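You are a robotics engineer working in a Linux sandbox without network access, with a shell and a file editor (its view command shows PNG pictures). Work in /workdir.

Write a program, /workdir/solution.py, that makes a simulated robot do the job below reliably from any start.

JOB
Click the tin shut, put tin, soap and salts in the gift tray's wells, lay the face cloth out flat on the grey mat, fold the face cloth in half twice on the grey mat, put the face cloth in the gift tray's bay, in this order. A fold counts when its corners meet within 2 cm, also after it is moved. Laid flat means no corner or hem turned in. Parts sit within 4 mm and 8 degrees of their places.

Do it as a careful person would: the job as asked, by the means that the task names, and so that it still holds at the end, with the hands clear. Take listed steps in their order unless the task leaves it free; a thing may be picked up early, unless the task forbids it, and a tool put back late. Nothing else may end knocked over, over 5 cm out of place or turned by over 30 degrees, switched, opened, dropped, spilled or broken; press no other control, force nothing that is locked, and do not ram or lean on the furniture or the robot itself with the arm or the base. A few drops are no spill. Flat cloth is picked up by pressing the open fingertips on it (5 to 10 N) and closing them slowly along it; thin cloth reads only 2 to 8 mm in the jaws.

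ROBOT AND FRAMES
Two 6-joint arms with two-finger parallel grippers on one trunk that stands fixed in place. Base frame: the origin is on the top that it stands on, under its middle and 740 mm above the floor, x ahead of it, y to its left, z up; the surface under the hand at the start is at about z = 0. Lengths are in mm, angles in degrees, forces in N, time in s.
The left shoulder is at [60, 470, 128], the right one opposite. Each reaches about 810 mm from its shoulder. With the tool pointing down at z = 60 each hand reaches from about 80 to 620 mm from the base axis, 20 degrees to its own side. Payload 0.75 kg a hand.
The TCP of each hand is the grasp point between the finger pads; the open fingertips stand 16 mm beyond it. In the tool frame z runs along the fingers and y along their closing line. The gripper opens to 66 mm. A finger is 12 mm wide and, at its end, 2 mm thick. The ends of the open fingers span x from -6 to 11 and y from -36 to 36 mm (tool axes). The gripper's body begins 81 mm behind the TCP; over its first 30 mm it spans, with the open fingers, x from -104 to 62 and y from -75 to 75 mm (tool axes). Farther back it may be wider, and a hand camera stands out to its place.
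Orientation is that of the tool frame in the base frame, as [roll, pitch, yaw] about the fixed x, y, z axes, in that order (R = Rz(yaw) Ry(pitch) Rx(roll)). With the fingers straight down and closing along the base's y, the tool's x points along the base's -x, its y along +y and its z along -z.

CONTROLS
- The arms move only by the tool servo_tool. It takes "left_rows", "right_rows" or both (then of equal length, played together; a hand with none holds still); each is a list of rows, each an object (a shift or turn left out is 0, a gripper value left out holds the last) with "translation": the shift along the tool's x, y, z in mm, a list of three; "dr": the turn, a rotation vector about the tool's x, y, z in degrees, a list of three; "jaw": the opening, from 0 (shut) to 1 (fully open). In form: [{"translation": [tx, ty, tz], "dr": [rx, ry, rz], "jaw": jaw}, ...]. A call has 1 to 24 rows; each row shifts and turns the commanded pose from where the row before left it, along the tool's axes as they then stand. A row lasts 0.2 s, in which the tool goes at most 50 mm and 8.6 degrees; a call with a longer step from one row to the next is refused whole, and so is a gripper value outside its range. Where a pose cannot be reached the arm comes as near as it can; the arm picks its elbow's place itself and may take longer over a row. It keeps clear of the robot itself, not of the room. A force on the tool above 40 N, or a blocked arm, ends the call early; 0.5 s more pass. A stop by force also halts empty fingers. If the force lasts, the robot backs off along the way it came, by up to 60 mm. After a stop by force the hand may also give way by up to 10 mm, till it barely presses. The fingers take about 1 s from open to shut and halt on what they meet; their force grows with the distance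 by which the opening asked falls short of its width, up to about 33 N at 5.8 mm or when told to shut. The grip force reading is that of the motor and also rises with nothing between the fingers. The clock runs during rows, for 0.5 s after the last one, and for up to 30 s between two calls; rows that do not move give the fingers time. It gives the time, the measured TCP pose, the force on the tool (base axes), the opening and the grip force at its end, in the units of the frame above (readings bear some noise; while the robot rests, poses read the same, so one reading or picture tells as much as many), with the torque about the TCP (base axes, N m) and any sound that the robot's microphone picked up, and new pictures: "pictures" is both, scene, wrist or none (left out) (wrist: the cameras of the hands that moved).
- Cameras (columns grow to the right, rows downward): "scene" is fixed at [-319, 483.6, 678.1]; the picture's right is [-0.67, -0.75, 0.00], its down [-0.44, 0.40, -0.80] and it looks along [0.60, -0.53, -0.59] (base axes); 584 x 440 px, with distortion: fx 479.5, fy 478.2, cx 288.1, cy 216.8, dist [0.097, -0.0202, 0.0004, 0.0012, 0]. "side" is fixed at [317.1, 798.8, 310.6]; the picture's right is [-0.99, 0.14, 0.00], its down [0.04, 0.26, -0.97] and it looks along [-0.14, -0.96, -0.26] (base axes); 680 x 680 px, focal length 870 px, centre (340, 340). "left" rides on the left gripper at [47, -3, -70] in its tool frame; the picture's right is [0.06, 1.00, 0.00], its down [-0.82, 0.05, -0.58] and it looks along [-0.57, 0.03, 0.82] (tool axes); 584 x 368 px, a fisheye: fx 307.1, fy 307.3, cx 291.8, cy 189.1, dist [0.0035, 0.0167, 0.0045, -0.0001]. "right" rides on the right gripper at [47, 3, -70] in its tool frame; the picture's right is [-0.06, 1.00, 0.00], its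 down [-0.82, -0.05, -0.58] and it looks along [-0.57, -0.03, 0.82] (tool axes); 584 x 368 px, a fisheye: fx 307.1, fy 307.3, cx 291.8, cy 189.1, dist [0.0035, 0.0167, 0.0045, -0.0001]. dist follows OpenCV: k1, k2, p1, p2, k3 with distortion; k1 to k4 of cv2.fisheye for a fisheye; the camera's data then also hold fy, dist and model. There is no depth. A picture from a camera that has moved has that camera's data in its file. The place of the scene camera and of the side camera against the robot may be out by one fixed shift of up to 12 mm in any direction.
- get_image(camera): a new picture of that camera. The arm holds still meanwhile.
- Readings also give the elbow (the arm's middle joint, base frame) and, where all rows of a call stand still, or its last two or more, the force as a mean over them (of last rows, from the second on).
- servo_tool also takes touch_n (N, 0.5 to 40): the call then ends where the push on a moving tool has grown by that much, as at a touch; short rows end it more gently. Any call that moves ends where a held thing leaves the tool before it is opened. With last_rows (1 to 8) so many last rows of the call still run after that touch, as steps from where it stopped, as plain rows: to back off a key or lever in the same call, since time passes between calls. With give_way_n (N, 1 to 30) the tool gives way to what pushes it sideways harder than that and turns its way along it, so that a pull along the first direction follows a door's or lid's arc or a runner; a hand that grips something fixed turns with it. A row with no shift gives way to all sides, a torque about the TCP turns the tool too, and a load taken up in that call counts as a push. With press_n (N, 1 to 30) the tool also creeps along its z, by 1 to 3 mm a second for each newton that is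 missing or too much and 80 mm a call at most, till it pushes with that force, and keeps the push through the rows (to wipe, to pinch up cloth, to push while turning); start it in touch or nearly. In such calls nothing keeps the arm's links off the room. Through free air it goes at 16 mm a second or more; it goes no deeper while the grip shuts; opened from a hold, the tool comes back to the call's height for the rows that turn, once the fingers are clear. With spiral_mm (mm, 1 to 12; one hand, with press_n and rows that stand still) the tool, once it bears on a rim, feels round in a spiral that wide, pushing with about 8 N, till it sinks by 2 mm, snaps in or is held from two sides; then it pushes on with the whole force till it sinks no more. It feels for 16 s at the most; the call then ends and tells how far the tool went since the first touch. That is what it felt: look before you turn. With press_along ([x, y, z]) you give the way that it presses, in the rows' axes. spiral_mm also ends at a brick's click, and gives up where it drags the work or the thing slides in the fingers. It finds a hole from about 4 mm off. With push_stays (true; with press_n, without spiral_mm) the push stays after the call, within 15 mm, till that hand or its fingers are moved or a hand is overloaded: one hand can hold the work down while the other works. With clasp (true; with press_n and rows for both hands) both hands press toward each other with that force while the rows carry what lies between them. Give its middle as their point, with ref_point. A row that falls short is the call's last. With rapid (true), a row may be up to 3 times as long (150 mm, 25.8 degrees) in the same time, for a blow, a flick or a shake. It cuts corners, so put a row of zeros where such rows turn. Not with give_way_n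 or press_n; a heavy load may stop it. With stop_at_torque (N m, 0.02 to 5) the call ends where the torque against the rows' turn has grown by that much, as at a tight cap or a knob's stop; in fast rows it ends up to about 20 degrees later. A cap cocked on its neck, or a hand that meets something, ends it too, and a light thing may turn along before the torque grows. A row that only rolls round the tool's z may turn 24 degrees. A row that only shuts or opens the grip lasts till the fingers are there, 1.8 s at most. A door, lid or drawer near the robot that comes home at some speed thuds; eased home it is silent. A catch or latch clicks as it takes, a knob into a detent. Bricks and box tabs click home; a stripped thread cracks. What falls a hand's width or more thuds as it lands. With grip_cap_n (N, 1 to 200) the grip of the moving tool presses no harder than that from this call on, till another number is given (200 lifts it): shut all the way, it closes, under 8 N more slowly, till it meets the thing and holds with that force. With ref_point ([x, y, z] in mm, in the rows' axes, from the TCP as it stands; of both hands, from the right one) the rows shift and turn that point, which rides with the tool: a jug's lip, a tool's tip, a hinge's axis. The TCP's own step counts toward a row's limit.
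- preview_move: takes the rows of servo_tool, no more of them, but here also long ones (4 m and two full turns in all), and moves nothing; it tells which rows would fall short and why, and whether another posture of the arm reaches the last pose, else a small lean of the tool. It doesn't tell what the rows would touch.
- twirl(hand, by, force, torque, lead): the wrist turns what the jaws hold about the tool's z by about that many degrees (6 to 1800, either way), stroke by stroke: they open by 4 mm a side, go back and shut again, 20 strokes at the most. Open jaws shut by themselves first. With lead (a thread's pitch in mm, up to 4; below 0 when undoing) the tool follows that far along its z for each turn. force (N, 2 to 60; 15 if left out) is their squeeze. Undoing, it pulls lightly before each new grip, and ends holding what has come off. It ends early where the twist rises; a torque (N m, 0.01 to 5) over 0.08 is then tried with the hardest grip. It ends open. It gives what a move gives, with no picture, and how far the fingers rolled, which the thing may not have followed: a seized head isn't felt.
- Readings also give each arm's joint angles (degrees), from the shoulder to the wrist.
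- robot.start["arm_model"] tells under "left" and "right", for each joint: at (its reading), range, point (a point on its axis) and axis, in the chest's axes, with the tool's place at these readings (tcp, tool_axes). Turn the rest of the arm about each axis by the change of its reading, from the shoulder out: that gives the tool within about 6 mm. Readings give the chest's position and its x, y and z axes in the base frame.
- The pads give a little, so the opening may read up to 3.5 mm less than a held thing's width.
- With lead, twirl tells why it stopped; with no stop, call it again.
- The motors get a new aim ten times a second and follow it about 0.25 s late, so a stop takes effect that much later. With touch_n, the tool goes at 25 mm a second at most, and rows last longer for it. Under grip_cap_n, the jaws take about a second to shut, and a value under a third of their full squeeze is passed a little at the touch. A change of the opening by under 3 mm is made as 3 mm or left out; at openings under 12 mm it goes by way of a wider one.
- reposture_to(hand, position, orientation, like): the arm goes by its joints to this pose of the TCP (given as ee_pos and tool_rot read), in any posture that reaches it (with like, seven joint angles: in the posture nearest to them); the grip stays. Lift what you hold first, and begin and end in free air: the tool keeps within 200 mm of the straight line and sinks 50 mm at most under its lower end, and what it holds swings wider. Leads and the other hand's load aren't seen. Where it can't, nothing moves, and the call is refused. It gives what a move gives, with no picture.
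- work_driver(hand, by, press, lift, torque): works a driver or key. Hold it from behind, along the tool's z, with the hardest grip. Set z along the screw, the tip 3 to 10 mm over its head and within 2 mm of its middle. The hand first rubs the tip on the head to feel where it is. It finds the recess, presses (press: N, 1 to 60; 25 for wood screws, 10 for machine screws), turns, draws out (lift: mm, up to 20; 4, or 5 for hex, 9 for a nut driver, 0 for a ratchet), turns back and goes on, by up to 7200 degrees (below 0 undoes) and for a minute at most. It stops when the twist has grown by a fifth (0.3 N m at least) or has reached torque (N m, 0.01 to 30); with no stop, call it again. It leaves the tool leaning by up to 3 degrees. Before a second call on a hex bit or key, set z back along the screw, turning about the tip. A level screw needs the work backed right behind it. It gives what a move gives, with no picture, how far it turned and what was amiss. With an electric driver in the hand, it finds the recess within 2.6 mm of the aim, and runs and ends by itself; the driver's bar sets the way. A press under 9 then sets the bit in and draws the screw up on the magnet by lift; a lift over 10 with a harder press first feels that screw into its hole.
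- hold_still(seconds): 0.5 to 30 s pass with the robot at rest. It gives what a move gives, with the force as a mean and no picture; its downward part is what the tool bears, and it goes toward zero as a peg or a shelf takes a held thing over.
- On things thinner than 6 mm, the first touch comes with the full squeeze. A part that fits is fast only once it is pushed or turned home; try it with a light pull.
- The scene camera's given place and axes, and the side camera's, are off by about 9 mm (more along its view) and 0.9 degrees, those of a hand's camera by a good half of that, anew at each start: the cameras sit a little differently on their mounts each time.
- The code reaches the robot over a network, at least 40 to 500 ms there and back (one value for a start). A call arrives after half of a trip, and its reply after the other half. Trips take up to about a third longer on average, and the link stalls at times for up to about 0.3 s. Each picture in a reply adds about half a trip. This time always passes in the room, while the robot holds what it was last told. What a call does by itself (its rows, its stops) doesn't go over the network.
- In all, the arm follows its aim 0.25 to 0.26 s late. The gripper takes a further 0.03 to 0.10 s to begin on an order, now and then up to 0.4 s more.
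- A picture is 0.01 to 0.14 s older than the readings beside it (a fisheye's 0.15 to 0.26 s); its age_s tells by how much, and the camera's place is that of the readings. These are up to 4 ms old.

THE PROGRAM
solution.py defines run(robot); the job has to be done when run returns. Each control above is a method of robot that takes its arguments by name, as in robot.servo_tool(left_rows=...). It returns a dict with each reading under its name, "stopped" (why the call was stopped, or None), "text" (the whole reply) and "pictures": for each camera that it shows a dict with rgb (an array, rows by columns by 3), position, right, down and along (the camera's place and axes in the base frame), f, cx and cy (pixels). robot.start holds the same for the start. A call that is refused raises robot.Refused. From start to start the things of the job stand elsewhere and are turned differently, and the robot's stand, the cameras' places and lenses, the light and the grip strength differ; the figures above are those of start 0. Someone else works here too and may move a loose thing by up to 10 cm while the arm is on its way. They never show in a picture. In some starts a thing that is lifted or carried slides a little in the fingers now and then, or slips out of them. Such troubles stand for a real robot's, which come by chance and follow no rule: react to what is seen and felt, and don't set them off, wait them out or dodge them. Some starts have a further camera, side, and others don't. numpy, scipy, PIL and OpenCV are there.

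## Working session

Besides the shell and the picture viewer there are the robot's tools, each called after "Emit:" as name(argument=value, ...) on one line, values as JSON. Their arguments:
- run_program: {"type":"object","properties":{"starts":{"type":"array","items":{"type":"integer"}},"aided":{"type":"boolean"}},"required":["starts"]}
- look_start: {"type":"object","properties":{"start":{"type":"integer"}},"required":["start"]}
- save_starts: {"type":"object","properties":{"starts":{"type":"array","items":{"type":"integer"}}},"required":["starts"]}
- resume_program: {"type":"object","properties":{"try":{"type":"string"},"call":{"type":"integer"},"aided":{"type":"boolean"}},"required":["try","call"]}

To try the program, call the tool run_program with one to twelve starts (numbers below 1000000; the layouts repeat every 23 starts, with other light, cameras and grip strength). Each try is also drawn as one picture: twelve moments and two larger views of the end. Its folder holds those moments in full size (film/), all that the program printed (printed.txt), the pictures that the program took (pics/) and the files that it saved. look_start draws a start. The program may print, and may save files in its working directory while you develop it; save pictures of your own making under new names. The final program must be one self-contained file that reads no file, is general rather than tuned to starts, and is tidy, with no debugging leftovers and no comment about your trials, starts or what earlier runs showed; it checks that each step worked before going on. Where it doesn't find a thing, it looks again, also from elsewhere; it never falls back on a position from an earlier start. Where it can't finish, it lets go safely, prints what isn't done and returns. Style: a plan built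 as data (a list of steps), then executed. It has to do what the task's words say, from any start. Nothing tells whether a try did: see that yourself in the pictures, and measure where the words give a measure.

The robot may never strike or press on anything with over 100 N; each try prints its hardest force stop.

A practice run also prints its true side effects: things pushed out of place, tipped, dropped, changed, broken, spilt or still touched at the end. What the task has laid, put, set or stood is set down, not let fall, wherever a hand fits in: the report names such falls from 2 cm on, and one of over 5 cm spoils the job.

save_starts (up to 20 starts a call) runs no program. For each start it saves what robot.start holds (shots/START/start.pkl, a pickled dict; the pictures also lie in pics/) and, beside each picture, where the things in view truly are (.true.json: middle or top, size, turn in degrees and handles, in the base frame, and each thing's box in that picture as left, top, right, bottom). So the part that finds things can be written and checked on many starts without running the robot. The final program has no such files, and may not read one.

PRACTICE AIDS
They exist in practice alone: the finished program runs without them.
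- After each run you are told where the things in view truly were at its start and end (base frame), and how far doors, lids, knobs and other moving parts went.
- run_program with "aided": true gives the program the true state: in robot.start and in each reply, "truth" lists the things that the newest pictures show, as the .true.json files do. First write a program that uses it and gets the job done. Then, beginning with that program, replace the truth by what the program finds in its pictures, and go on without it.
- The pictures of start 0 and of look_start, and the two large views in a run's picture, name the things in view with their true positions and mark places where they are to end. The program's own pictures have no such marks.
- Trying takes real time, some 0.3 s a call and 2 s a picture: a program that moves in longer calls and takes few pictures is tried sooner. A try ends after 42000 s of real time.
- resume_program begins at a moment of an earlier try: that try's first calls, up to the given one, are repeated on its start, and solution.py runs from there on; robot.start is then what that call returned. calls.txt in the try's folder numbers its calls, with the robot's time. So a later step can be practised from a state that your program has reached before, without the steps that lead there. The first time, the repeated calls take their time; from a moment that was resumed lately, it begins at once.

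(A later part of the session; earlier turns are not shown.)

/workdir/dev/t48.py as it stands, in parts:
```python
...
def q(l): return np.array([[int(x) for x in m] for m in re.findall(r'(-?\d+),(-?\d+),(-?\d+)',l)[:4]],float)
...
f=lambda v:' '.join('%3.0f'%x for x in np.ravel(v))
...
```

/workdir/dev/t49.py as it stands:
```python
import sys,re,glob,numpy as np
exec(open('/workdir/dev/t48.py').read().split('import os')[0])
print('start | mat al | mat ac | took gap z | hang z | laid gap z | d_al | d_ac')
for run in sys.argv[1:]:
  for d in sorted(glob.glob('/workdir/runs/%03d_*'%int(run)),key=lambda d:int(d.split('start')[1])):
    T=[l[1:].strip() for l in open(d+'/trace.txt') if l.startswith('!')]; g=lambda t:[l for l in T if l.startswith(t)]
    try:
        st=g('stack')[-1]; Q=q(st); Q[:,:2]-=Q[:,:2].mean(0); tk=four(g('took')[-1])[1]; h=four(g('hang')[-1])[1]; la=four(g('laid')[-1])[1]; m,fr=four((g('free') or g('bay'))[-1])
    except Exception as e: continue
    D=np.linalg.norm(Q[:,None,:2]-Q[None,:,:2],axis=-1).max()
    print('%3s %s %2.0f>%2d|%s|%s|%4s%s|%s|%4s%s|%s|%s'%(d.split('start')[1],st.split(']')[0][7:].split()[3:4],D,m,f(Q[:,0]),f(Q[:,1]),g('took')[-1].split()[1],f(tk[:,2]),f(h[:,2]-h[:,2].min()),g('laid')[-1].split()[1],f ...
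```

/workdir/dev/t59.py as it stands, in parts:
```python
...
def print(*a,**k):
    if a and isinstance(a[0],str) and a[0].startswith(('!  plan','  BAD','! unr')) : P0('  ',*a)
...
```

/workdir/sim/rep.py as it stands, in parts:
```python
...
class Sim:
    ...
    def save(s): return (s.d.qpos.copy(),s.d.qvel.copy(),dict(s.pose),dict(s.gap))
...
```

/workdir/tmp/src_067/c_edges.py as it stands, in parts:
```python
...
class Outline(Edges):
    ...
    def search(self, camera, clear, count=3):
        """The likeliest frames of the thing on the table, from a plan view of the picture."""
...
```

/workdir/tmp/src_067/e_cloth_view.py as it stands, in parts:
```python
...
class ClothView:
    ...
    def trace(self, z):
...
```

Emit:
run_program(starts=[218,230,231,232,233,234,235,236,238,243,244,248], aided=true)

```text
start 218: the program ran to its end; ended at 456 s after 192 calls; force stops 0; side effects: none; picture: runs/068_start218/film.png
truly, at the start (base frame, mm): scrub tin middle [231.0, 211.0, 23.0], turned -39.0 degrees; soap bar middle [249.0, 76.0, 20.0], turned -47.0 degrees; bath salt tube middle [311.0, 150.0, 37.0], turned -39.0 degrees; tin lid middle [172.0, 134.0, 12.0], turned -39.0 degrees; face cloth middle [285.0, -480.0, 23.0], its own corners [[284.0, -554.0, 6.0], [335.0, -471.0, 3.0], [251.0, -342.0, 3.0], [225.0, -563.0, 4.0]], 31% lying open; grey mat top [185.0, -210.0, 0.0], turned 90.0 degrees; gift tray's bay top [237.0, 138.0, 6.0], turned -39.0 degrees; gift tray middle [263.0, 170.0, 12.0], turned -39.0 degrees
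truly, at the end (base frame, mm): scrub tin middle [277.0, 295.0, 29.0], turned -43.0 degrees; soap bar middle [333.0, 248.0, 28.0], turned -39.0 degrees; bath salt tube middle [388.0, 206.0, 37.0], turned -37.0 degrees; tin lid middle [277.0, 295.0, 44.0], turned -39.0 degrees; face cloth middle [234.0, 130.0, 19.0], its own corners [[222.0, 222.0, 29.0], [227.0, 230.0, 14.0], [238.0, 222.0, 13.0], [229.0, 212.0, 9.0]], 26% lying open; grey mat top [185.0, -210.0, 0.0], turned 90.0 degrees; gift tray's bay top [237.0, 138.0, 6.0], turned -39.0 degrees; gift tray middle [263.0, 170.0, 12.0], turned -39.0 degrees
wall 1473 s |

start 230: the program ran to its end; ended at 469 s after 185 calls; force stops 0; side effects: none; picture: runs/068_start230/film.png
truly, at the start (base frame, mm): scrub tin middle [314.0, 137.0, 23.0], turned 147.0 degrees; soap bar middle [282.0, 269.0, 20.0], turned 139.0 degrees; bath salt tube middle [228.0, 189.0, 37.0], turned 147.0 degrees; tin lid middle [364.0, 220.0, 12.0], turned 147.0 degrees; face cloth middle [283.0, -546.0, 22.0], its own corners [[252.0, -615.0, 6.0], [335.0, -558.0, 3.0], [316.0, -409.0, 3.0], [188.0, -594.0, 5.0]], 33% lying open; grey mat top [185.0, -160.0, 0.0], turned 90.0 degrees; gift tray's bay top [300.0, 209.0, 6.0], turned 147.0 degrees; gift tray middle [278.0, 174.0, 12.0], turned 147.0 degrees
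truly, at the end (base frame, mm): scrub tin middle [277.0, 49.0, 29.0], turned 144.0 degrees; soap bar middle [215.0, 89.0, 28.0], turned 148.0 degrees; bath salt tube middle [157.0, 125.0, 37.0], turned 147.0 degrees; tin lid middle [277.0, 49.0, 44.0], turned 147.0 degrees; face cloth middle [297.0, 208.0, 20.0], its own corners [[272.0, 290.0, 32.0], [275.0, 301.0, 18.0], [287.0, 299.0, 15.0], [270.0, 295.0, 9.0]], 26% lying open; grey mat top [185.0, -160.0, 0.0], turned 90.0 degrees; gift tray's bay top [300.0, 209.0, 6.0], turned 147.0 degrees; gift tray middle [278.0, 174.0, 12.0], turned 147.0 degrees
wall 1604 s |

start 231: the program ran to its end; ended at 461 s after 182 calls; force stops 0; side effects: none; picture: runs/068_start231/film.png
truly, at the start (base frame, mm): scrub tin middle [242.0, 87.0, 23.0], turned 88.0 degrees; soap bar middle [340.0, 181.0, 20.0], turned 80.0 degrees; bath salt tube middle [244.0, 187.0, 37.0], turned 88.0 degrees; tin lid middle [339.0, 85.0, 12.0], turned 88.0 degrees; face cloth middle [306.0, -437.0, 22.0], its own corners [[272.0, -508.0, 3.0], [355.0, -454.0, 3.0], [352.0, -302.0, 3.0], [209.0, -481.0, 4.0]], 33% lying open; grey mat top [185.0, -110.0, 0.0], turned 90.0 degrees; gift tray's bay top [297.0, 135.0, 6.0], turned 88.0 degrees; gift tray middle [256.0, 136.0, 12.0], turned 88.0 degrees; cotton bud pot middle [675.0, -380.0, 48.0], turned -75.0 degrees
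truly, at the end (base frame, mm): scrub tin middle [147.0, 73.0, 29.0], turned 85.0 degrees; soap bar middle [151.0, 146.0, 28.0], turned 88.0 degrees; bath salt tube middle [152.0, 217.0, 37.0], turned 87.0 degrees; tin lid middle [147.0, 73.0, 44.0], turned 88.0 degrees; face cloth middle [302.0, 134.0, 20.0], its own corners [[243.0, 193.0, 33.0], [236.0, 203.0, 21.0], [237.0, 206.0, 13.0], [236.0, 193.0, 9.0]], 26% lying open; grey mat top [185.0, -110.0, 0.0], turned 90.0 degrees; gift tray's bay top [297.0, 135.0, 6.0], turned 88.0 degrees; gift tray middle [256.0, 136.0, 12.0], turned 88.0 degrees; cotton bud pot middle [675.0, -380.0, 48.0], turned -75.0 degrees; jar candle middle [665.0, -500.0, 45.0], turned -100.0 degrees
wall 1630 s |

start 232: the program ran to its end; ended at 452 s after 203 calls; force stops 1, the hardest at 48 N; side effects: none; picture: runs/068_start232/film.png
truly, at the start (base frame, mm): scrub tin middle [237.0, 245.0, 23.0], turned 31.0 degrees; soap bar middle [369.0, 215.0, 20.0], turned 23.0 degrees; bath salt tube middle [321.0, 298.0, 37.0], turned 31.0 degrees; tin lid middle [289.0, 163.0, 12.0], turned 31.0 degrees; face cloth middle [350.0, -418.0, 20.0], its own corners [[304.0, -480.0, 3.0], [399.0, -447.0, 3.0], [419.0, -292.0, 3.0], [246.0, -448.0, 4.0]], 35% lying open; grey mat top [185.0, -110.0, 0.0], turned 90.0 degrees; gift tray's bay top [307.0, 225.0, 6.0], turned 31.0 degrees; gift tray middle [286.0, 260.0, 12.0], turned 31.0 degrees
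truly, at the end (base frame, mm): scrub tin middle [174.0, 316.0, 29.0], turned 24.0 degrees; soap bar middle [238.0, 355.0, 28.0], turned 32.0 degrees; bath salt tube middle [297.0, 391.0, 37.0], turned 31.0 degrees; tin lid middle [174.0, 316.0, 44.0], turned 30.0 degrees; face cloth middle [309.0, 214.0, 18.0], its own corners [[240.0, 254.0, 29.0], [221.0, 254.0, 21.0], [219.0, 250.0, 15.0], [219.0, 237.0, 9.0]], 26% lying open; grey mat top [185.0, -110.0, 0.0], turned 90.0 degrees; gift tray's bay top [307.0, 225.0, 6.0], turned 31.0 degrees; gift tray middle [286.0, 260.0, 12.0], turned 31.0 degrees; cotton bud pot middle [675.0, -380.0, 48.0], turned -75.0 degrees; jar candle middle [665.0, -500.0, 45.0], turned -100.0 degrees
wall 1523 s |

start 233: the program ran to its end; ended at 404 s after 180 calls; force stops 0; side effects: none; picture: runs/068_start233/film.png
truly, at the start (base frame, mm): scrub tin middle [267.0, 243.0, 23.0], turned -96.0 degrees; soap bar middle [164.0, 155.0, 20.0], turned -104.0 degrees; bath salt tube middle [259.0, 143.0, 37.0], turned -96.0 degrees; tin lid middle [170.0, 250.0, 12.0], turned -96.0 degrees; face cloth middle [283.0, -552.0, 21.0], its own corners [[271.0, -627.0, 5.0], [336.0, -551.0, 3.0], [284.0, -411.0, 3.0], [194.0, -623.0, 4.0]], 34% lying open; grey mat top [185.0, -210.0, 0.0], turned 90.0 degrees; gift tray's bay top [209.0, 198.0, 6.0], turned -96.0 degrees; gift tray middle [250.0, 194.0, 12.0], turned -96.0 degrees
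truly, at the end (base frame, mm): scrub tin middle [362.0, 250.0, 29.0], turned -99.0 degrees; soap bar middle [353.0, 177.0, 28.0], turned -96.0 degrees; bath salt tube middle [347.0, 108.0, 37.0], turned -96.0 degrees; tin lid middle [362.0, 250.0, 44.0], turned -96.0 degrees; face cloth middle [209.0, 192.0, 19.0], its own corners [[151.0, 263.0, 28.0], [149.0, 273.0, 14.0], [160.0, 271.0, 11.0], [162.0, 258.0, 9.0]], 26% lying open; grey mat top [185.0, -210.0, 0.0], turned 90.0 degrees; gift tray's bay top [209.0, 198.0, 6.0], turned -96.0 degrees; gift tray middle [250.0, 194.0, 12.0], turned -96.0 degrees
wall 1344 s |

start 234: the program ran to its end; ended at 391 s after 179 calls; force stops 0; side effects: none; picture: runs/068_start234/film.png
truly, at the start (base frame, mm): scrub tin middle [204.0, 263.0, 23.0], turned -86.0 degrees; soap bar middle [117.0, 158.0, 20.0], turned -94.0 degrees; bath salt tube middle [213.0, 163.0, 37.0], turned -86.0 degrees; tin lid middle [108.0, 254.0, 12.0], turned -86.0 degrees; face cloth middle [310.0, -505.0, 20.0], its own corners [[286.0, -575.0, 4.0], [364.0, -515.0, 3.0], [335.0, -363.0, 3.0], [205.0, -560.0, 4.0]], 35% lying open; grey mat top [185.0, -210.0, 0.0], turned 90.0 degrees; gift tray's bay top [155.0, 209.0, 6.0], turned -86.0 degrees; gift tray middle [196.0, 212.0, 12.0], turned -86.0 degrees
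truly, at the end (base frame, mm): scrub tin middle [297.0, 289.0, 29.0], turned -89.0 degrees; soap bar middle [302.0, 214.0, 28.0], turned -86.0 degrees; bath salt tube middle [307.0, 144.0, 37.0], turned -86.0 degrees; tin lid middle [297.0, 289.0, 44.0], turned -85.0 degrees; face cloth middle [164.0, 203.0, 21.0], its own corners [[97.0, 267.0, 23.0], [99.0, 277.0, 9.0], [115.0, 272.0, 11.0], [104.0, 260.0, 9.0]], 26% lying open; grey mat top [185.0, -210.0, 0.0], turned 90.0 degrees; gift tray's bay top [155.0, 209.0, 6.0], turned -86.0 degrees; gift tray middle [196.0, 212.0, 12.0], turned -86.0 degrees; cotton bud pot middle [675.0, -480.0, 48.0], turned -75.0 degrees
wall 1320 s |

start 235: the program ran to its end; ended at 534 s after 210 calls; force stops 0; side effects: none; picture: runs/068_start235/film.png
truly, at the start (base frame, mm): scrub tin middle [288.0, 172.0, 23.0], turned 105.0 degrees; soap bar middle [354.0, 290.0, 20.0], turned 97.0 degrees; bath salt tube middle [261.0, 268.0, 37.0], turned 105.0 degrees; tin lid middle [381.0, 198.0, 12.0], turned 105.0 degrees; face cloth middle [271.0, -333.0, 21.0], its own corners [[260.0, -407.0, 5.0], [327.0, -338.0, 3.0], [285.0, -192.0, 3.0], [178.0, -399.0, 5.0]], 35% lying open; grey mat top [185.0, -60.0, 0.0], turned 90.0 degrees; gift tray's bay top [327.0, 233.0, 6.0], turned 105.0 degrees; gift tray middle [287.0, 223.0, 12.0], turned 105.0 degrees
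truly, at the end (base frame, mm): scrub tin middle [200.0, 130.0, 29.0], turned 102.0 degrees; soap bar middle [184.0, 204.0, 28.0], turned 105.0 degrees; bath salt tube middle [165.0, 270.0, 37.0], turned 104.0 degrees; tin lid middle [200.0, 130.0, 44.0], turned 105.0 degrees; face cloth middle [335.0, 228.0, 21.0], its own corners [[270.0, 275.0, 35.0], [261.0, 283.0, 27.0], [258.0, 283.0, 17.0], [258.0, 271.0, 13.0]], 25% lying open; grey mat top [185.0, -60.0, 0.0], turned 90.0 degrees; gift tray's bay top [327.0, 233.0, 6.0], turned 105.0 degrees; gift tray middle [287.0, 223.0, 12.0], turned 105.0 degrees; jar candle middle [665.0, -450.0, 45.0], turned -100.0 degrees; cotton bud pot middle [675.0, -330.0, 48.0], turned -75.0 degrees
wall 1694 s |

start 236: the program ran to its end; ended at 535 s after 228 calls; force stops 0; side effects: none; picture: runs/068_start236/film.png
truly, at the start (base frame, mm): scrub tin middle [285.0, 184.0, 23.0], turned -173.0 degrees; soap bar middle [176.0, 264.0, 20.0], turned 179.0 degrees; bath salt tube middle [186.0, 169.0, 37.0], turned -173.0 degrees; tin lid middle [270.0, 280.0, 12.0], turned -173.0 degrees; face cloth middle [277.0, -406.0, 22.0], its own corners [[248.0, -476.0, 6.0], [328.0, -418.0, 3.0], [301.0, -267.0, 3.0], [179.0, -457.0, 4.0]], 33% lying open; grey mat top [185.0, -110.0, 0.0], turned 90.0 degrees; gift tray's bay top [229.0, 230.0, 6.0], turned -173.0 degrees; gift tray middle [234.0, 189.0, 12.0], turned -173.0 degrees; cotton bud pot middle [675.0, -380.0, 48.0], turned -75.0 degrees
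truly, at the end (base frame, mm): scrub tin middle [315.0, 93.0, 29.0], turned -174.0 degrees; soap bar middle [242.0, 85.0, 28.0], turned -172.0 degrees; bath salt tube middle [172.0, 73.0, 37.0], turned -173.0 degrees; tin lid middle [315.0, 93.0, 44.0], turned -172.0 degrees; face cloth middle [227.0, 230.0, 23.0], its own corners [[174.0, 287.0, 37.0], [154.0, 292.0, 31.0], [168.0, 302.0, 24.0], [158.0, 290.0, 13.0]], 24% lying open; grey mat top [185.0, -110.0, 0.0], turned 90.0 degrees; gift tray's bay top [229.0, 230.0, 6.0], turned -172.0 degrees; gift tray middle [234.0, 189.0, 12.0], turned -172.0 degrees; cotton bud pot middle [675.0, -380.0, 48.0], turned -75.0 degrees; jar candle middle [665.0, -500.0, 45.0], turned -100.0 degrees
wall 1676 s |

start 238: the program ran to its end; ended at 476 s after 214 calls; force stops 0; side effects: none; picture: runs/068_start238/film.png
truly, at the start (base frame, mm): scrub tin middle [213.0, 35.0, 23.0], turned 41.0 degrees; soap bar middle [349.0, 29.0, 20.0], turned 33.0 degrees; bath salt tube middle [287.0, 102.0, 37.0], turned 41.0 degrees; tin lid middle [279.0, -37.0, 12.0], turned 41.0 degrees; face cloth middle [294.0, -451.0, 21.0], its own corners [[263.0, -521.0, 5.0], [346.0, -465.0, 3.0], [330.0, -313.0, 3.0], [199.0, -499.0, 6.0]], 34% lying open; grey mat top [185.0, -160.0, 0.0], turned 90.0 degrees; gift tray's bay top [286.0, 28.0, 6.0], turned 41.0 degrees; cotton bud pot middle [675.0, -430.0, 48.0], turned -75.0 degrees; jar candle middle [665.0, -550.0, 45.0], turned -100.0 degrees
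truly, at the end (base frame, mm): scrub tin middle [140.0, 108.0, 29.0], turned 30.0 degrees; soap bar middle [199.0, 155.0, 28.0], turned 40.0 degrees; bath salt tube middle [251.0, 199.0, 37.0], turned 47.0 degrees; tin lid middle [140.0, 108.0, 44.0], turned 31.0 degrees; face cloth middle [286.0, 25.0, 21.0], its own corners [[296.0, 114.0, 27.0], [307.0, 121.0, 20.0], [295.0, 112.0, 15.0], [291.0, 110.0, 10.0]], 26% lying open; grey mat top [185.0, -160.0, 0.0], turned 90.0 degrees; gift tray's bay top [286.0, 37.0, 6.0], turned 40.0 degrees; gift tray middle [260.0, 69.0, 12.0], turned 40.0 degrees; cotton bud pot middle [675.0, -430.0, 48.0], turned -75.0 degrees
wall 1584 s |

start 243: the program ran to its end; ended at 404 s after 180 calls; force stops 0; side effects: none; picture: runs/068_start243/film.png
truly, at the start (base frame, mm): scrub tin middle [195.0, 181.0, 23.0], turned 40.0 degrees; soap bar middle [330.0, 170.0, 20.0], turned 32.0 degrees; bath salt tube middle [271.0, 246.0, 37.0], turned 40.0 degrees; tin lid middle [258.0, 107.0, 12.0], turned 40.0 degrees; face cloth middle [306.0, -482.0, 23.0], its own corners [[293.0, -555.0, 7.0], [358.0, -481.0, 3.0], [296.0, -343.0, 3.0], [228.0, -554.0, 4.0]], 32% lying open; grey mat top [185.0, -210.0, 0.0], turned 90.0 degrees; gift tray's bay top [267.0, 171.0, 6.0], turned 40.0 degrees; gift tray middle [241.0, 203.0, 12.0], turned 40.0 degrees
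truly, at the end (base frame, mm): scrub tin middle [121.0, 243.0, 29.0], turned 36.0 degrees; soap bar middle [178.0, 290.0, 28.0], turned 40.0 degrees; bath salt tube middle [231.0, 333.0, 37.0], turned 38.0 degrees; tin lid middle [121.0, 243.0, 44.0], turned 39.0 degrees; face cloth middle [277.0, 159.0, 21.0], its own corners [[191.0, 182.0, 25.0], [185.0, 195.0, 15.0], [193.0, 192.0, 9.0], [201.0, 182.0, 9.0]], 26% lying open; grey mat top [185.0, -210.0, 0.0], turned 90.0 degrees; gift tray's bay top [267.0, 171.0, 6.0], turned 40.0 degrees; gift tray middle [241.0, 203.0, 12.0], turned 40.0 degrees; cotton bud pot middle [675.0, -480.0, 48.0], turned -75.0 degrees
wall 1407 s |

start 244: the program ran to its end; ended at 933 s after 376 calls; force stops 0; side effects: none; picture: runs/068_start244/film.png
truly, at the start (base frame, mm): scrub tin middle [348.0, 163.0, 23.0], turned 146.0 degrees; soap bar middle [319.0, 296.0, 20.0], turned 138.0 degrees; bath salt tube middle [264.0, 217.0, 37.0], turned 146.0 degrees; tin lid middle [400.0, 245.0, 12.0], turned 146.0 degrees; face cloth middle [315.0, -392.0, 22.0], its own corners [[303.0, -464.0, 8.0], [368.0, -389.0, 3.0], [295.0, -252.0, 3.0], [242.0, -471.0, 4.0]], 33% lying open; grey mat top [185.0, -110.0, 0.0], turned 90.0 degrees; gift tray's bay top [336.0, 235.0, 6.0], turned 146.0 degrees; gift tray middle [313.0, 201.0, 12.0], turned 146.0 degrees
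truly, at the end (base frame, mm): scrub tin middle [308.0, 76.0, 29.0], turned 144.0 degrees; soap bar middle [246.0, 120.0, 28.0], turned 145.0 degrees; bath salt tube middle [190.0, 157.0, 37.0], turned 149.0 degrees; tin lid middle [308.0, 76.0, 44.0], turned 147.0 degrees; face cloth middle [330.0, 225.0, 18.0], its own corners [[348.0, 305.0, 27.0], [339.0, 325.0, 16.0], [339.0, 324.0, 9.0], [323.0, 310.0, 9.0]], 27% lying open; grey mat top [185.0, -110.0, 0.0], turned 90.0 degrees; gift tray's bay top [336.0, 235.0, 6.0], turned 145.0 degrees; gift tray middle [313.0, 201.0, 12.0], turned 145.0 degrees; cotton bud pot middle [675.0, -380.0, 48.0], turned -75.0 degrees; jar candle middle [665.0, -500.0, 45.0], turned -100.0 degrees
wall 2595 s |

start 248: the program ran to its end; ended at 476 s after 193 calls; force stops 1, the hardest at 49 N; side effects: none; picture: runs/068_start248/film.png
truly, at the start (base frame, mm): scrub tin middle [299.0, 141.0, 23.0], turned 91.0 degrees; soap bar middle [391.0, 241.0, 20.0], turned 83.0 degrees; bath salt tube middle [295.0, 241.0, 37.0], turned 91.0 degrees; tin lid middle [396.0, 145.0, 12.0], turned 91.0 degrees; face cloth middle [273.0, -495.0, 21.0], its own corners [[248.0, -567.0, 7.0], [328.0, -507.0, 3.0], [301.0, -355.0, 3.0], [182.0, -551.0, 6.0]], 34% lying open; grey mat top [185.0, -160.0, 0.0], turned 90.0 degrees; gift tray's bay top [351.0, 192.0, 6.0], turned 91.0 degrees; gift tray middle [310.0, 191.0, 12.0], turned 91.0 degrees; cotton bud pot middle [675.0, -430.0, 48.0], turned -75.0 degrees
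truly, at the end (base frame, mm): scrub tin middle [206.0, 122.0, 29.0], turned 89.0 degrees; soap bar middle [204.0, 195.0, 28.0], turned 91.0 degrees; bath salt tube middle [203.0, 264.0, 37.0], turned 92.0 degrees; tin lid middle [206.0, 122.0, 44.0], turned 91.0 degrees; face cloth middle [349.0, 187.0, 20.0], its own corners [[303.0, 256.0, 29.0], [284.0, 260.0, 23.0], [294.0, 263.0, 15.0], [286.0, 247.0, 14.0]], 25% lying open; grey mat top [185.0, -160.0, 0.0], turned 90.0 degrees; gift tray's bay top [351.0, 192.0, 6.0], turned 91.0 degrees; gift tray middle [310.0, 191.0, 12.0], turned 91.0 degrees; cotton bud pot middle [675.0, -430.0, 48.0], turned -75.0 degrees
wall 1548 s |
```

```bash
cd /workdir; T=free python3 dev/t48.py 68; python3 dev/t49.py 68; grep -h "^! V" runs/068_*/trace.txt | tr '\n' ' '; grep "^!" runs/068_start244/trace.txt | cut -c1-170
```

```text
start variant         | fold1 R(s,x) L(s,x) | max c0-c1 | c2-c3 | mov-lie  z0 || bay max ...
218 23 13           | 10   0   3 -16 || 17: -10  -1 |  6  16 | -4  -4 z22 || 18: -10   1 | 14   1 |  2 -13 z29
230 19 13           |  9   8   3 -12 || 13:  -9   6 |  5  11 | -5  -2 z22 || 17: -11   3 | 12  13 | -4  -3 z32
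231 23 13           | 14  15  10  -8 || 16: -10   8 | 11   4 | -4   6 z25 || 14: -10   7 | 13   1 | -2   3 z33
232 19 13           | 10   7   7  -9 || 17: -16   6 |  8   8 | -2  10 z25 || 27: -10  16 | 11   7 |  2  16 z29
233 23 13           | 11   6   8 -14 || 15: -12   4 |  8  13 | -2  -0 z24 || 20: -10   3 | 13  -3 |  2 -11 z28
234 23 13           | 11   4   8 -21 || 20: -10   0 |  6  19 |  4  -2 z19 || 19:  -9  -3 | 11  13 |  7 -11 z23
235 19 13           |  9  12   8  -6 || 18: -13   3 |  8   6 | -6   6 z23 || 14: -10   6 | 12   4 |  0   8 z35
236 19 13           | 18  14   9 -17 || 21:  -5  20 |  8  11 | -8   2 z23 || 21:  -7  20 | 11  12 | -7   0 z37
238 19 13           |  7   4   3  -8 || 20: -14  -4 |  2   7 | 10   2 z20 || 19: -14  -2 |  4   1 | 10   2 z27 could not fold the face cloth in half: the first fold's corners do not meet
243 23 13           | 12   9   8 -16 || 18: -18   0 |  9  11 | -2   6 z21 || 21: -13  -4 | 13   0 |  7  -6 z25
244 23 13           | 16  10  10 -16 || 21: -20   7 | 11  12 | -4  10 z25 || 25: -11  19 | 20   5 |  6  11 z27 could not lay the face cloth out flat: the face cloth would not lie flat
248 19 13           | 13  14   9 -12 || 16:  -8  14 | 10  10 |  0   4 z23 || 19:  -5  19 | 15   9 |  3   3 z29
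start | mat al | mat ac | took gap z | hang z | laid gap z | d_al | d_ac
218 ['-94.'] 17>18| -7   3   4  -1| -2  -1  10  -6|11.2 51  30  28  13| 37  13  10   0| 8.8 66  45  43  29|  3   3   2  -7| -4  -6  -3  12
230 ['-91.'] 13>17| -7   3   4   1|  1  -3   7  -4|12.1 48  24  17   7| 40  14   7   0|10.8 64  41  33  22|  0   1   4  -5| -1   0   1  -1
231 ['-90.'] 16>14| -7   3   7  -4|  6  -0  -0  -6|12.9 43  47  15  14| 33  30   0   5|11.7 61  62  30  30|  1   1  -0  -2| -2  -2  -0   4
232 ['-93.'] 17>27| -9   7   5  -3|  8   2  -1  -8|12.6 35  37  34  10| 24  23  19   0| 9.9 49  51  48  25|  5  -1  -1  -4|  8  -2  -3  -3
233 ['-92.'] 15>20| -7   5   5  -3|  2  -2   7  -6|14.6 50  26  15  13| 34   8   0   0| 8.5 65  41  32  27|  3   1   0  -5| -6  -5  -3  13
234 ['-93.'] 20>19| -3   7   1  -5| -1  -1  11  -8|16.5 50  27  24  15| 27   4   4   0|11.3 64  41  39  30|  2   1   1  -4| -6  -3   1   7
235 ['-88.'] 17>14|-10   3   7  -1|  4   2   0  -6|12.1 43  44  19  13| 29  28   2   0|11.0 56  58  31  27|  5   2  -1  -5|  3  -1  -2   0
236 ['-82.'] 20>21| -8  -0   8   0| 10  -9   5  -7|11.9 32  46  31   5| 24  35  20   0|10.3 48  62  48  20|  0   0   2  -2| -0  -1   1   1
238 ['-92.'] 20>19| -2  12  -4  -6| -0   2   3  -4|10.5 49  39  33  21| 23  11   8   0| 9.9 62  53  46  34|  0  -0   0  -0|  0   0  -3   3
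243 ['-89.'] 18>21|-10   8   6  -2|  3   3   3  -8| 9.8 46  38  21   9| 35  23   8   0| 8.4 62  55  38  23|  8   2  -2  -8| -8  -4   0  11
244 ['-89.'] 21>25|-12   8   8  -3|  8   1   1 -11|12.7 34  36  29  13| 18  17  12   0| 8.6 49  51  43  28|  9   0  -1 -10|  7  -5  -4   3
248 ['-90.'] 16>19| -5   4   5  -5|  8  -4   4  -8|11.6 42  53  40  19| 21  29  15   0|10.4 55  66  52  31|  4  -0   1  -4|  2  -4  -0   2
! V 7 23 13 ! V 4 19 13 ! V 5 23 13 ! V 8 19 13 ! V 3 23 13 ! V 11 23 13 ! V 10 19 13 ! V 0 19 13 ! V 2 19 13 ! V 9 23 13 ! V 1 23 13 ! V 6 19 13 ! V 1 23 13
!  sits the tin 0.97 [ 1.3 -0.8  1.9] -0.0
!  sits the soap 0.94 [-0.2 -0.7  1.7] 0.4
!  sits the salts 0.94 [ 1.5 -1.2  2. ] 0.0
!  tray off [-0.3 33.1] 145.9
!  tray off [-3.  -5.1] 146.1
! step lay 230
!  sheet 0.64 [283. 289. 229. 170.] 55.0 True <0.66 [117 265 275 227]>
!  sheet 0.98 [273. 279. 282. 279.] 24.2 True <1.00 [275 271 274 274]>
!  draw [ 281. -275.] [ 31. -56.]
!  draw [166. -66.] [-49.  87.]
!  sheet 0.99 [282. 281. 280. 276.] 20.8 True <1.00 [274 275 277 274]>
!  draw [ 273. -248.] [ 55. -96.]
!  draw [171. -71.] [-52.  91.]
!  sheet 0.99 [281. 281. 280. 274.] 18.6 True <1.00 [274 274 278 275]>
!  draw [ 194. -237.] [ -5. -88.]
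!  draw [205. -79.] [  5. 100.]
!  sheet 1.00 [282. 283. 282. 277.] 19.8 True <1.00 [271 275 278 276]>
!  draw [ 209. -226.] [   5. -105.]
!  draw [203. -81.] [ -5. 105.]
!  sheet 1.00 [282. 282. 282. 277.] 19.2 True <1.00 [272 276 278 276]>
!  draw [ 271. -235.] [ 46. -95.]
!  draw [186. -57.] [-39.  81.]
!  sheet 0.98 [282. 279. 278. 274.] 22.8 True <1.00 [274 275 277 274]>
!  draw [ 135. -219.] [-49. -64.]
!  draw [257. -61.] [64. 83.]
!  sheet 1.00 [284. 280. 281. 277.] 16.9 True <1.00 [273 274 278 276]>
!  draw [ 249. -199.] [  15. -111.]
!  draw [232. -64.] [-11.  84.]
! could not lay the face cloth out flat: the face cloth would not lie flat
! step lay 644
!  sheet 1.00 [283. 279. 280. 277.] 4.4 True <1.00 [272 276 278 275]>
!  place [-27. -26.] 12 32
!  draw [ 355. -156.] [ 70. -29.]
!  sheet 1.01 [280. 283. 280. 283.] 4.8 True <1.00 [276 276 278 270]>
!  place [-87.  -0.] 10 91
!  sheet 1.01 [284. 281. 281. 279.] 3.6 True <1.00 [277 276 278 278]>
!  place [-19.  -3.] 1 3
!  plan 33 [(8, 45, 4), (0, 45, 8)] -6,-280,3 -283,-277,4 -280,-1,3 -2,-2,4
!  corner [-1.5 -4.1]
!  corner [0.9 6.4]
!  took [4.0, 6.7] [array([-5., -5.,  5.]), array([-3.,  1.,  5.])] -30,-283,3 -275,-272,7 -266,-10,8 -24,-3,4
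!  taut [array([394.1, -23. ,   9.8]), array([ 391.4, -243.8,   12. ])] -8,-280,3 -255,-272,14 -247,-5,13 -5,-1,4
!  corner [-1.2 -0.9]
!  corner [0.8 4. ]
!  apex ['37.9', '39.9'] -10,-279,3 -163,-271,106 -159,1,99 -6,0,4
!  down [array([3., 1., 2.]), array([ 0., -1.,  0.])] -10,-279,3 -62,-262,36 -63,2,36 -6,0,4
!  open -10,-279,3 -13,-255,46 -31,4,42 -6,0,4
!  done -10,-279,3 0,-263,13 -22,10,15 -6,0,5 <0.53 [ 21 273  21 279]>
!  strip [284. 140. 288. 143.] 10.2
!  plan 40 [(0, 40, 8)] -291,14,3 -276,3,13 -3,15,15 -13,0,5
!  corner [-2.6 -3.5]
!  took [6.5] [array([3., 2., 5.])] -269,22,25 -253,17,35 -25,10,16 -36,-5,5
!  taut [array([ 191.8, -296. ,   17.5])] -254,16,34 -237,8,43 -1,5,16 -12,-9,5
!  corner [-8.5 -4.2]
!  apex ['39.8'] -148,25,123 -125,20,134 1,13,16 -10,-1,5
!  down [array([ 1., -2., -1.])] -46,13,38 -11,18,33 1,12,14 -10,-1,5
!  open -22,21,38 -3,11,23 1,11,10 -10,-1,5
!  done -13,22,25 1,11,16 1,11,10 -10,-1,5 <4:24 al[-8  6  6 -4] ac[ 11   0   0 -12] z[25 16 10  5] top53>
!  wiped -18,19,25 1,11,16 1,11,10 -10,-1,5 <4:21 al[-12   8   8  -3] ac[  8   1   1 -11] z[25 16 10  5] top52>
!  square [143. 136. 146. 135.] 7.7
!  stack [170. -77.   0. -89.  13.  -1.] [-3.6 -0.7] -19,22,25 1,15,16 1,15,10 -10,3,5
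!  took 12.7 [11. -4. 11.] <4:17 al[-2  6  1 -6] ac[ 9 -3 -8  1] z[34 36 29 13] top58>
!  hang 10.3 <4:21 al[  0   9   3 -12] ac[ 6  0 -7  2] z[200 199 194 182] top217> [ 360.  194.  223. -121.   11.   -7.] [ 334.  325.   19. -121.   11.   -7.]
!  laid 8.6 <4:16 al[-7  5  7 -6] ac[ 2  5 -5 -3] z[49 51 43 28] top54>
!  free <4:25 al[ -3   8   7 -13] ac[15 -4 -3 -8] z[27 16  9  9] top43>
!  bay <4:25 al[ -3   8   7 -13] ac[15 -4 -3 -8] z[27 16  9  9] top43> [ 1. 12.]
!  tray off [ -2.3 -39.6] 146.0
!  tray off [ 0.5 -1.3] 145.0
!  square [134. 142. 136. 138.] 4.0
```

```bash
cd /workdir; cat > dev/t68.py <<'E'
import sys,re,glob,numpy as np
exec(open('/workdir/dev/t48.py').read().split('import os')[0])
R=[]
print('start gap | strip c0-c1 c2-c3 | t: apex down open done wiped | p: down open done wiped | a01 al: down open done wiped | a01 ac: took down done wiped| z0 z1 down| top')
for run in sys.argv[1:]:
  for d in sorted(glob.glob('/workdir/runs/%03d_*'%int(run)),key=lambda d:int(d.split('start')[1])):
    T=[l[1:].strip() for l in open(d+'/trace.txt') if l.startswith('!')]
    try: e=next(i for i,l in enumerate(T) if l.startswith('wiped'))
    except StopIteration: continue
    b=max(i for i in range(e) if T[i].startswith('plan')); S={l.split()[0]:l for l in T[b:e+1]}
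    Q={k:q(S[k].split(']')[-1] if k in('plan','took','taut','apex','down') else S[k]) for k in ('plan','took','taut','apex','down','open','done','wiped')}
    m=lambda k,c:Q[k][:2,c].mean()-Q[k][2:,c].mean(); a=lambda k,c:Q[k][0,c]-Q[k][1,c]
    gap=float(re.search(r'\[(.*?)\]',S['took'])[1]); top=re.search(r'top(\d+)',S['wiped'])
    row=[gap,a('plan',0),a('plan',1),*(Q['plan'][2]-Q['plan'][3])[:2]]+[m(k,1) for k in('apex','down','open','done','wiped')]+[m(k,0) for k in('down','open','done','wiped')]+[a(k,0) for k in('down','open','done','wiped')]+[a(k,1) for k in('took','down','done','wiped')]+list(Q['down'][:2,2])+[int(top[1]) if top else 0]
    R.append([int(run)]+row); print(d.split('start')[1],'%4.1f'%gap,'|',f(row[1:5]),'|',f(row[5:10]),'|',f(row[10:14]),'|',f(row[14:18]),'|',f(row[18:22]),'|',f(row[22:24]),'|',f(row[24]))
R=np.array(R); np.save('/workdir/tmp/t68.npy',R); print('mean',f(R.mean(0)[1:])); print('sd  ',R.std(0)[1:])
E
python3 dev/t68.py 65 67 68
```

```text
start gap | strip c0-c1 c2-c3 | t: apex down open done wiped | p: down open done wiped | a01 al: down open done wiped | a01 ac: took down done wiped| z0 z1 down| top
161  7.9 |  -9   7   4  12 |  16   8   6   4   4 | -33  -8  -3  -3 | -36 -13 -14 -14 |  13  11   2   2 |  50  45 |  41
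164  8.2 |  -9   7   4  11 |  21  14   8   4   4 | -46 -10  -4  -4 | -35 -10 -13 -14 |  17  29   1   2 |  50  43 |  41
165 10.3 | -12   5   9  20 |  22   9   2  -2  -2 | -46 -13  -8  -8 | -35  -2  -9  -9 |  12  17  -2  -2 |  53  45 |  35
166 11.3 | -11   9   8   8 |  26  17  20  23  22 | -50 -20 -10  -7 | -14 -26 -28 -23 |  11  19   7   6 |  36  41 |  46
167  8.4 | -17  16  11  15 |  32  10   6   6   6 | -32 -13 -10 -10 | -31  -7  -2  -2 |  17  17  16  16 |  40  43 |  44
169  8.7 |  -6   4   2   5 |  34  18  17  14  14 | -46 -10  -3  -4 | -11 -24 -21 -24 |  15  20  11  11 |  45  36 |  49
171  7.6 | -11   9   5  13 |  22  14   6   3   3 | -45 -10  -4  -4 |  -7 -18 -18 -16 |  17  26   2   2 |  47  46 |  41
174  7.3 | -14  13  10  16 |  16  14  10   8   8 | -28  -4   0   0 | -40  -8  -6  -6 |  16  11  11  11 |  44  37 |  43
175  8.9 |  -8   9   8   8 |  24  20  10  10  10 | -46  -9   2   2 | -24  -2 -12 -11 |  16  28   2   3 |  49  42 |  43
178  9.0 | -11   9   5  14 |  17  12   6   2   2 | -40  -8  -2  -2 | -32  -6 -12 -12 |  15  18   1   1 |  52  47 |  40
180  9.6 | -12  11   8  10 |  22  12  10   8   8 | -46  -8  -2  -2 | -34 -10 -10 -10 |  20  27   6   6 |  41  43 |  43
207  9.4 | -10  11   6  10 |  18  12  10   8   8 | -38  -6  -1  -1 | -38 -12 -13 -13 |  17  16   5   5 |  48  47 |  43
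208  8.1 | -14  11  10  14 |  16   8   3  -1  -1 | -44  -6  -3  -2 | -37 -11 -11 -10 |  21  24   5   5 |  42  39 |  42
209  8.2 |  -6   7   7   6 |  22  18  16  11  10 | -32 -16  -8  -7 | -42 -28 -23 -20 |  10  11  13  11 |  32  36 |  43
210  7.8 |  -4   1  -1   6 |  20  12   4   2   2 | -55  -4   0   0 | -17 -14 -18 -18 |   9  18  -1  -1 |  51  41 |  41
211 10.1 |  -9  -1   4  17 |  12   4  -2  -4  -4 | -52  -6   3   3 | -19 -12 -15 -15 |   3   3  -8  -8 |  43  54 |  37
212 10.6 |  -9   9   7   5 |  29   8   3   2   1 | -50 -13  -5  -6 | -16 -14 -17 -18 |   6   9   6   5 |  35  47 |  41
213  8.3 | -11   8  10   6 |  11   8   8   6   6 | -42  -6   2   2 | -30  -7 -12 -12 |  17  20   2   2 |  42  43 |  42
214  7.1 | -11   9   8  15 |  20  10   4   0   0 | -46 -11  -4  -4 | -36 -11 -12 -12 |  19  24   3   3 |  45  43 |  40
216  8.2 | -11   6   5  16 |  17   5  -1  -5  -5 | -44 -10  -6  -6 | -40  -8  -8  -8 |  16  22   2   2 |  47  42 |  36
217  9.3 | -10   7   6   7 |  22  10   1  -2  -2 | -48 -14  -6  -6 | -27  -5 -10 -10 |  17  29   4   4 |  54  42 |  39
219  7.5 | -12  11   9  13 |   9   4   4   2   6 | -32 -30 -13   2 | -24 -48 -40 -13 |   2  11  -8  -4 |  42  28 |  42
218  7.7 | -10   1   4  16 |  16   5  -1  -4  -4 | -36  -8  -3  -3 | -49 -10 -10 -10 |  14   5  -1  -1 |  43  42 |  38
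230  8.1 |  -8   8   3  12 |  18  11   3  -2  -2 | -38 -10  -5  -5 | -53  -9 -10 -10 |  16  10   5   5 |  49  37 |  38
231  7.5 | -13  17  10   8 |  28  20  10   6   6 | -30  -6  -3  -3 | -46 -12  -9  -9 |  17  13   7   7 |  42  30 |  42
232  8.0 | -10   8   8   8 |  22  13  11  10  10 | -44  -9  -2  -2 | -36 -17 -16 -16 |  14  18   5   5 |  38  52 |  44
233  8.3 | -11   7   9  14 |  16   7   2  -0  -0 | -43  -6  -2  -2 | -36 -10 -12 -12 |  19  25   4   4 |  45  44 |  40
234 11.1 | -11   4   9  21 |  12   7   1  -2  -2 | -62 -31   4   4 | -22 -62 -10 -10 |  10  16   0   0 |  33  45 |  38
235  8.1 |  -9  11   8   6 |  29  14  10   6   6 | -40 -18  -7  -6 | -36  -8 -14 -13 |  11   8   3   3 |  37  33 |  41
236  7.9 | -18  14  10  17 |  44   9  10   4   2 | -41 -28 -10  -8 | -14 -29  -7  -5 |  11  16  21  20 |  37  46 |  48
238  7.7 |  -7   4   3   8 |  23  21  19   2   2 | -55 -38   8  10 | -17 -87 -19 -15 |  18  34  -4  -3 |  52  40 |  40
243  7.0 | -12  10   8  15 |  16   8   6   6   6 | -17  -9  -2  -3 | -21 -13 -18 -18 |  -5  -4  -1   0 |  35  40 |  44
244  6.5 | -15  11  10  15 |  16  10  11  12  10 | -24  -8  -2  -4 | -35 -19 -14 -19 |   5  -5  11   8 |  38  33 |  52
248  8.6 | -12  15  10  11 |  20   8   2   3   4 | -51 -14  -0   0 | -18  -3  -9  -8 |  12  20  13  14 |  39  53 |  44
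mean   8 -11   8   7  12  21  11   7   4   4 -42 -12  -3  -3 -30 -17 -14 -13  13  17   4   4  43  42  42
sd   [ 1.1  2.9  4.   2.8  4.4  7.   4.5  5.4  5.7  5.6  9.3  7.9  4.3  3.9 11.2 17.2  6.8  4.8  5.6  8.9  6.2  5.7  6.   5.8  3.5]
```

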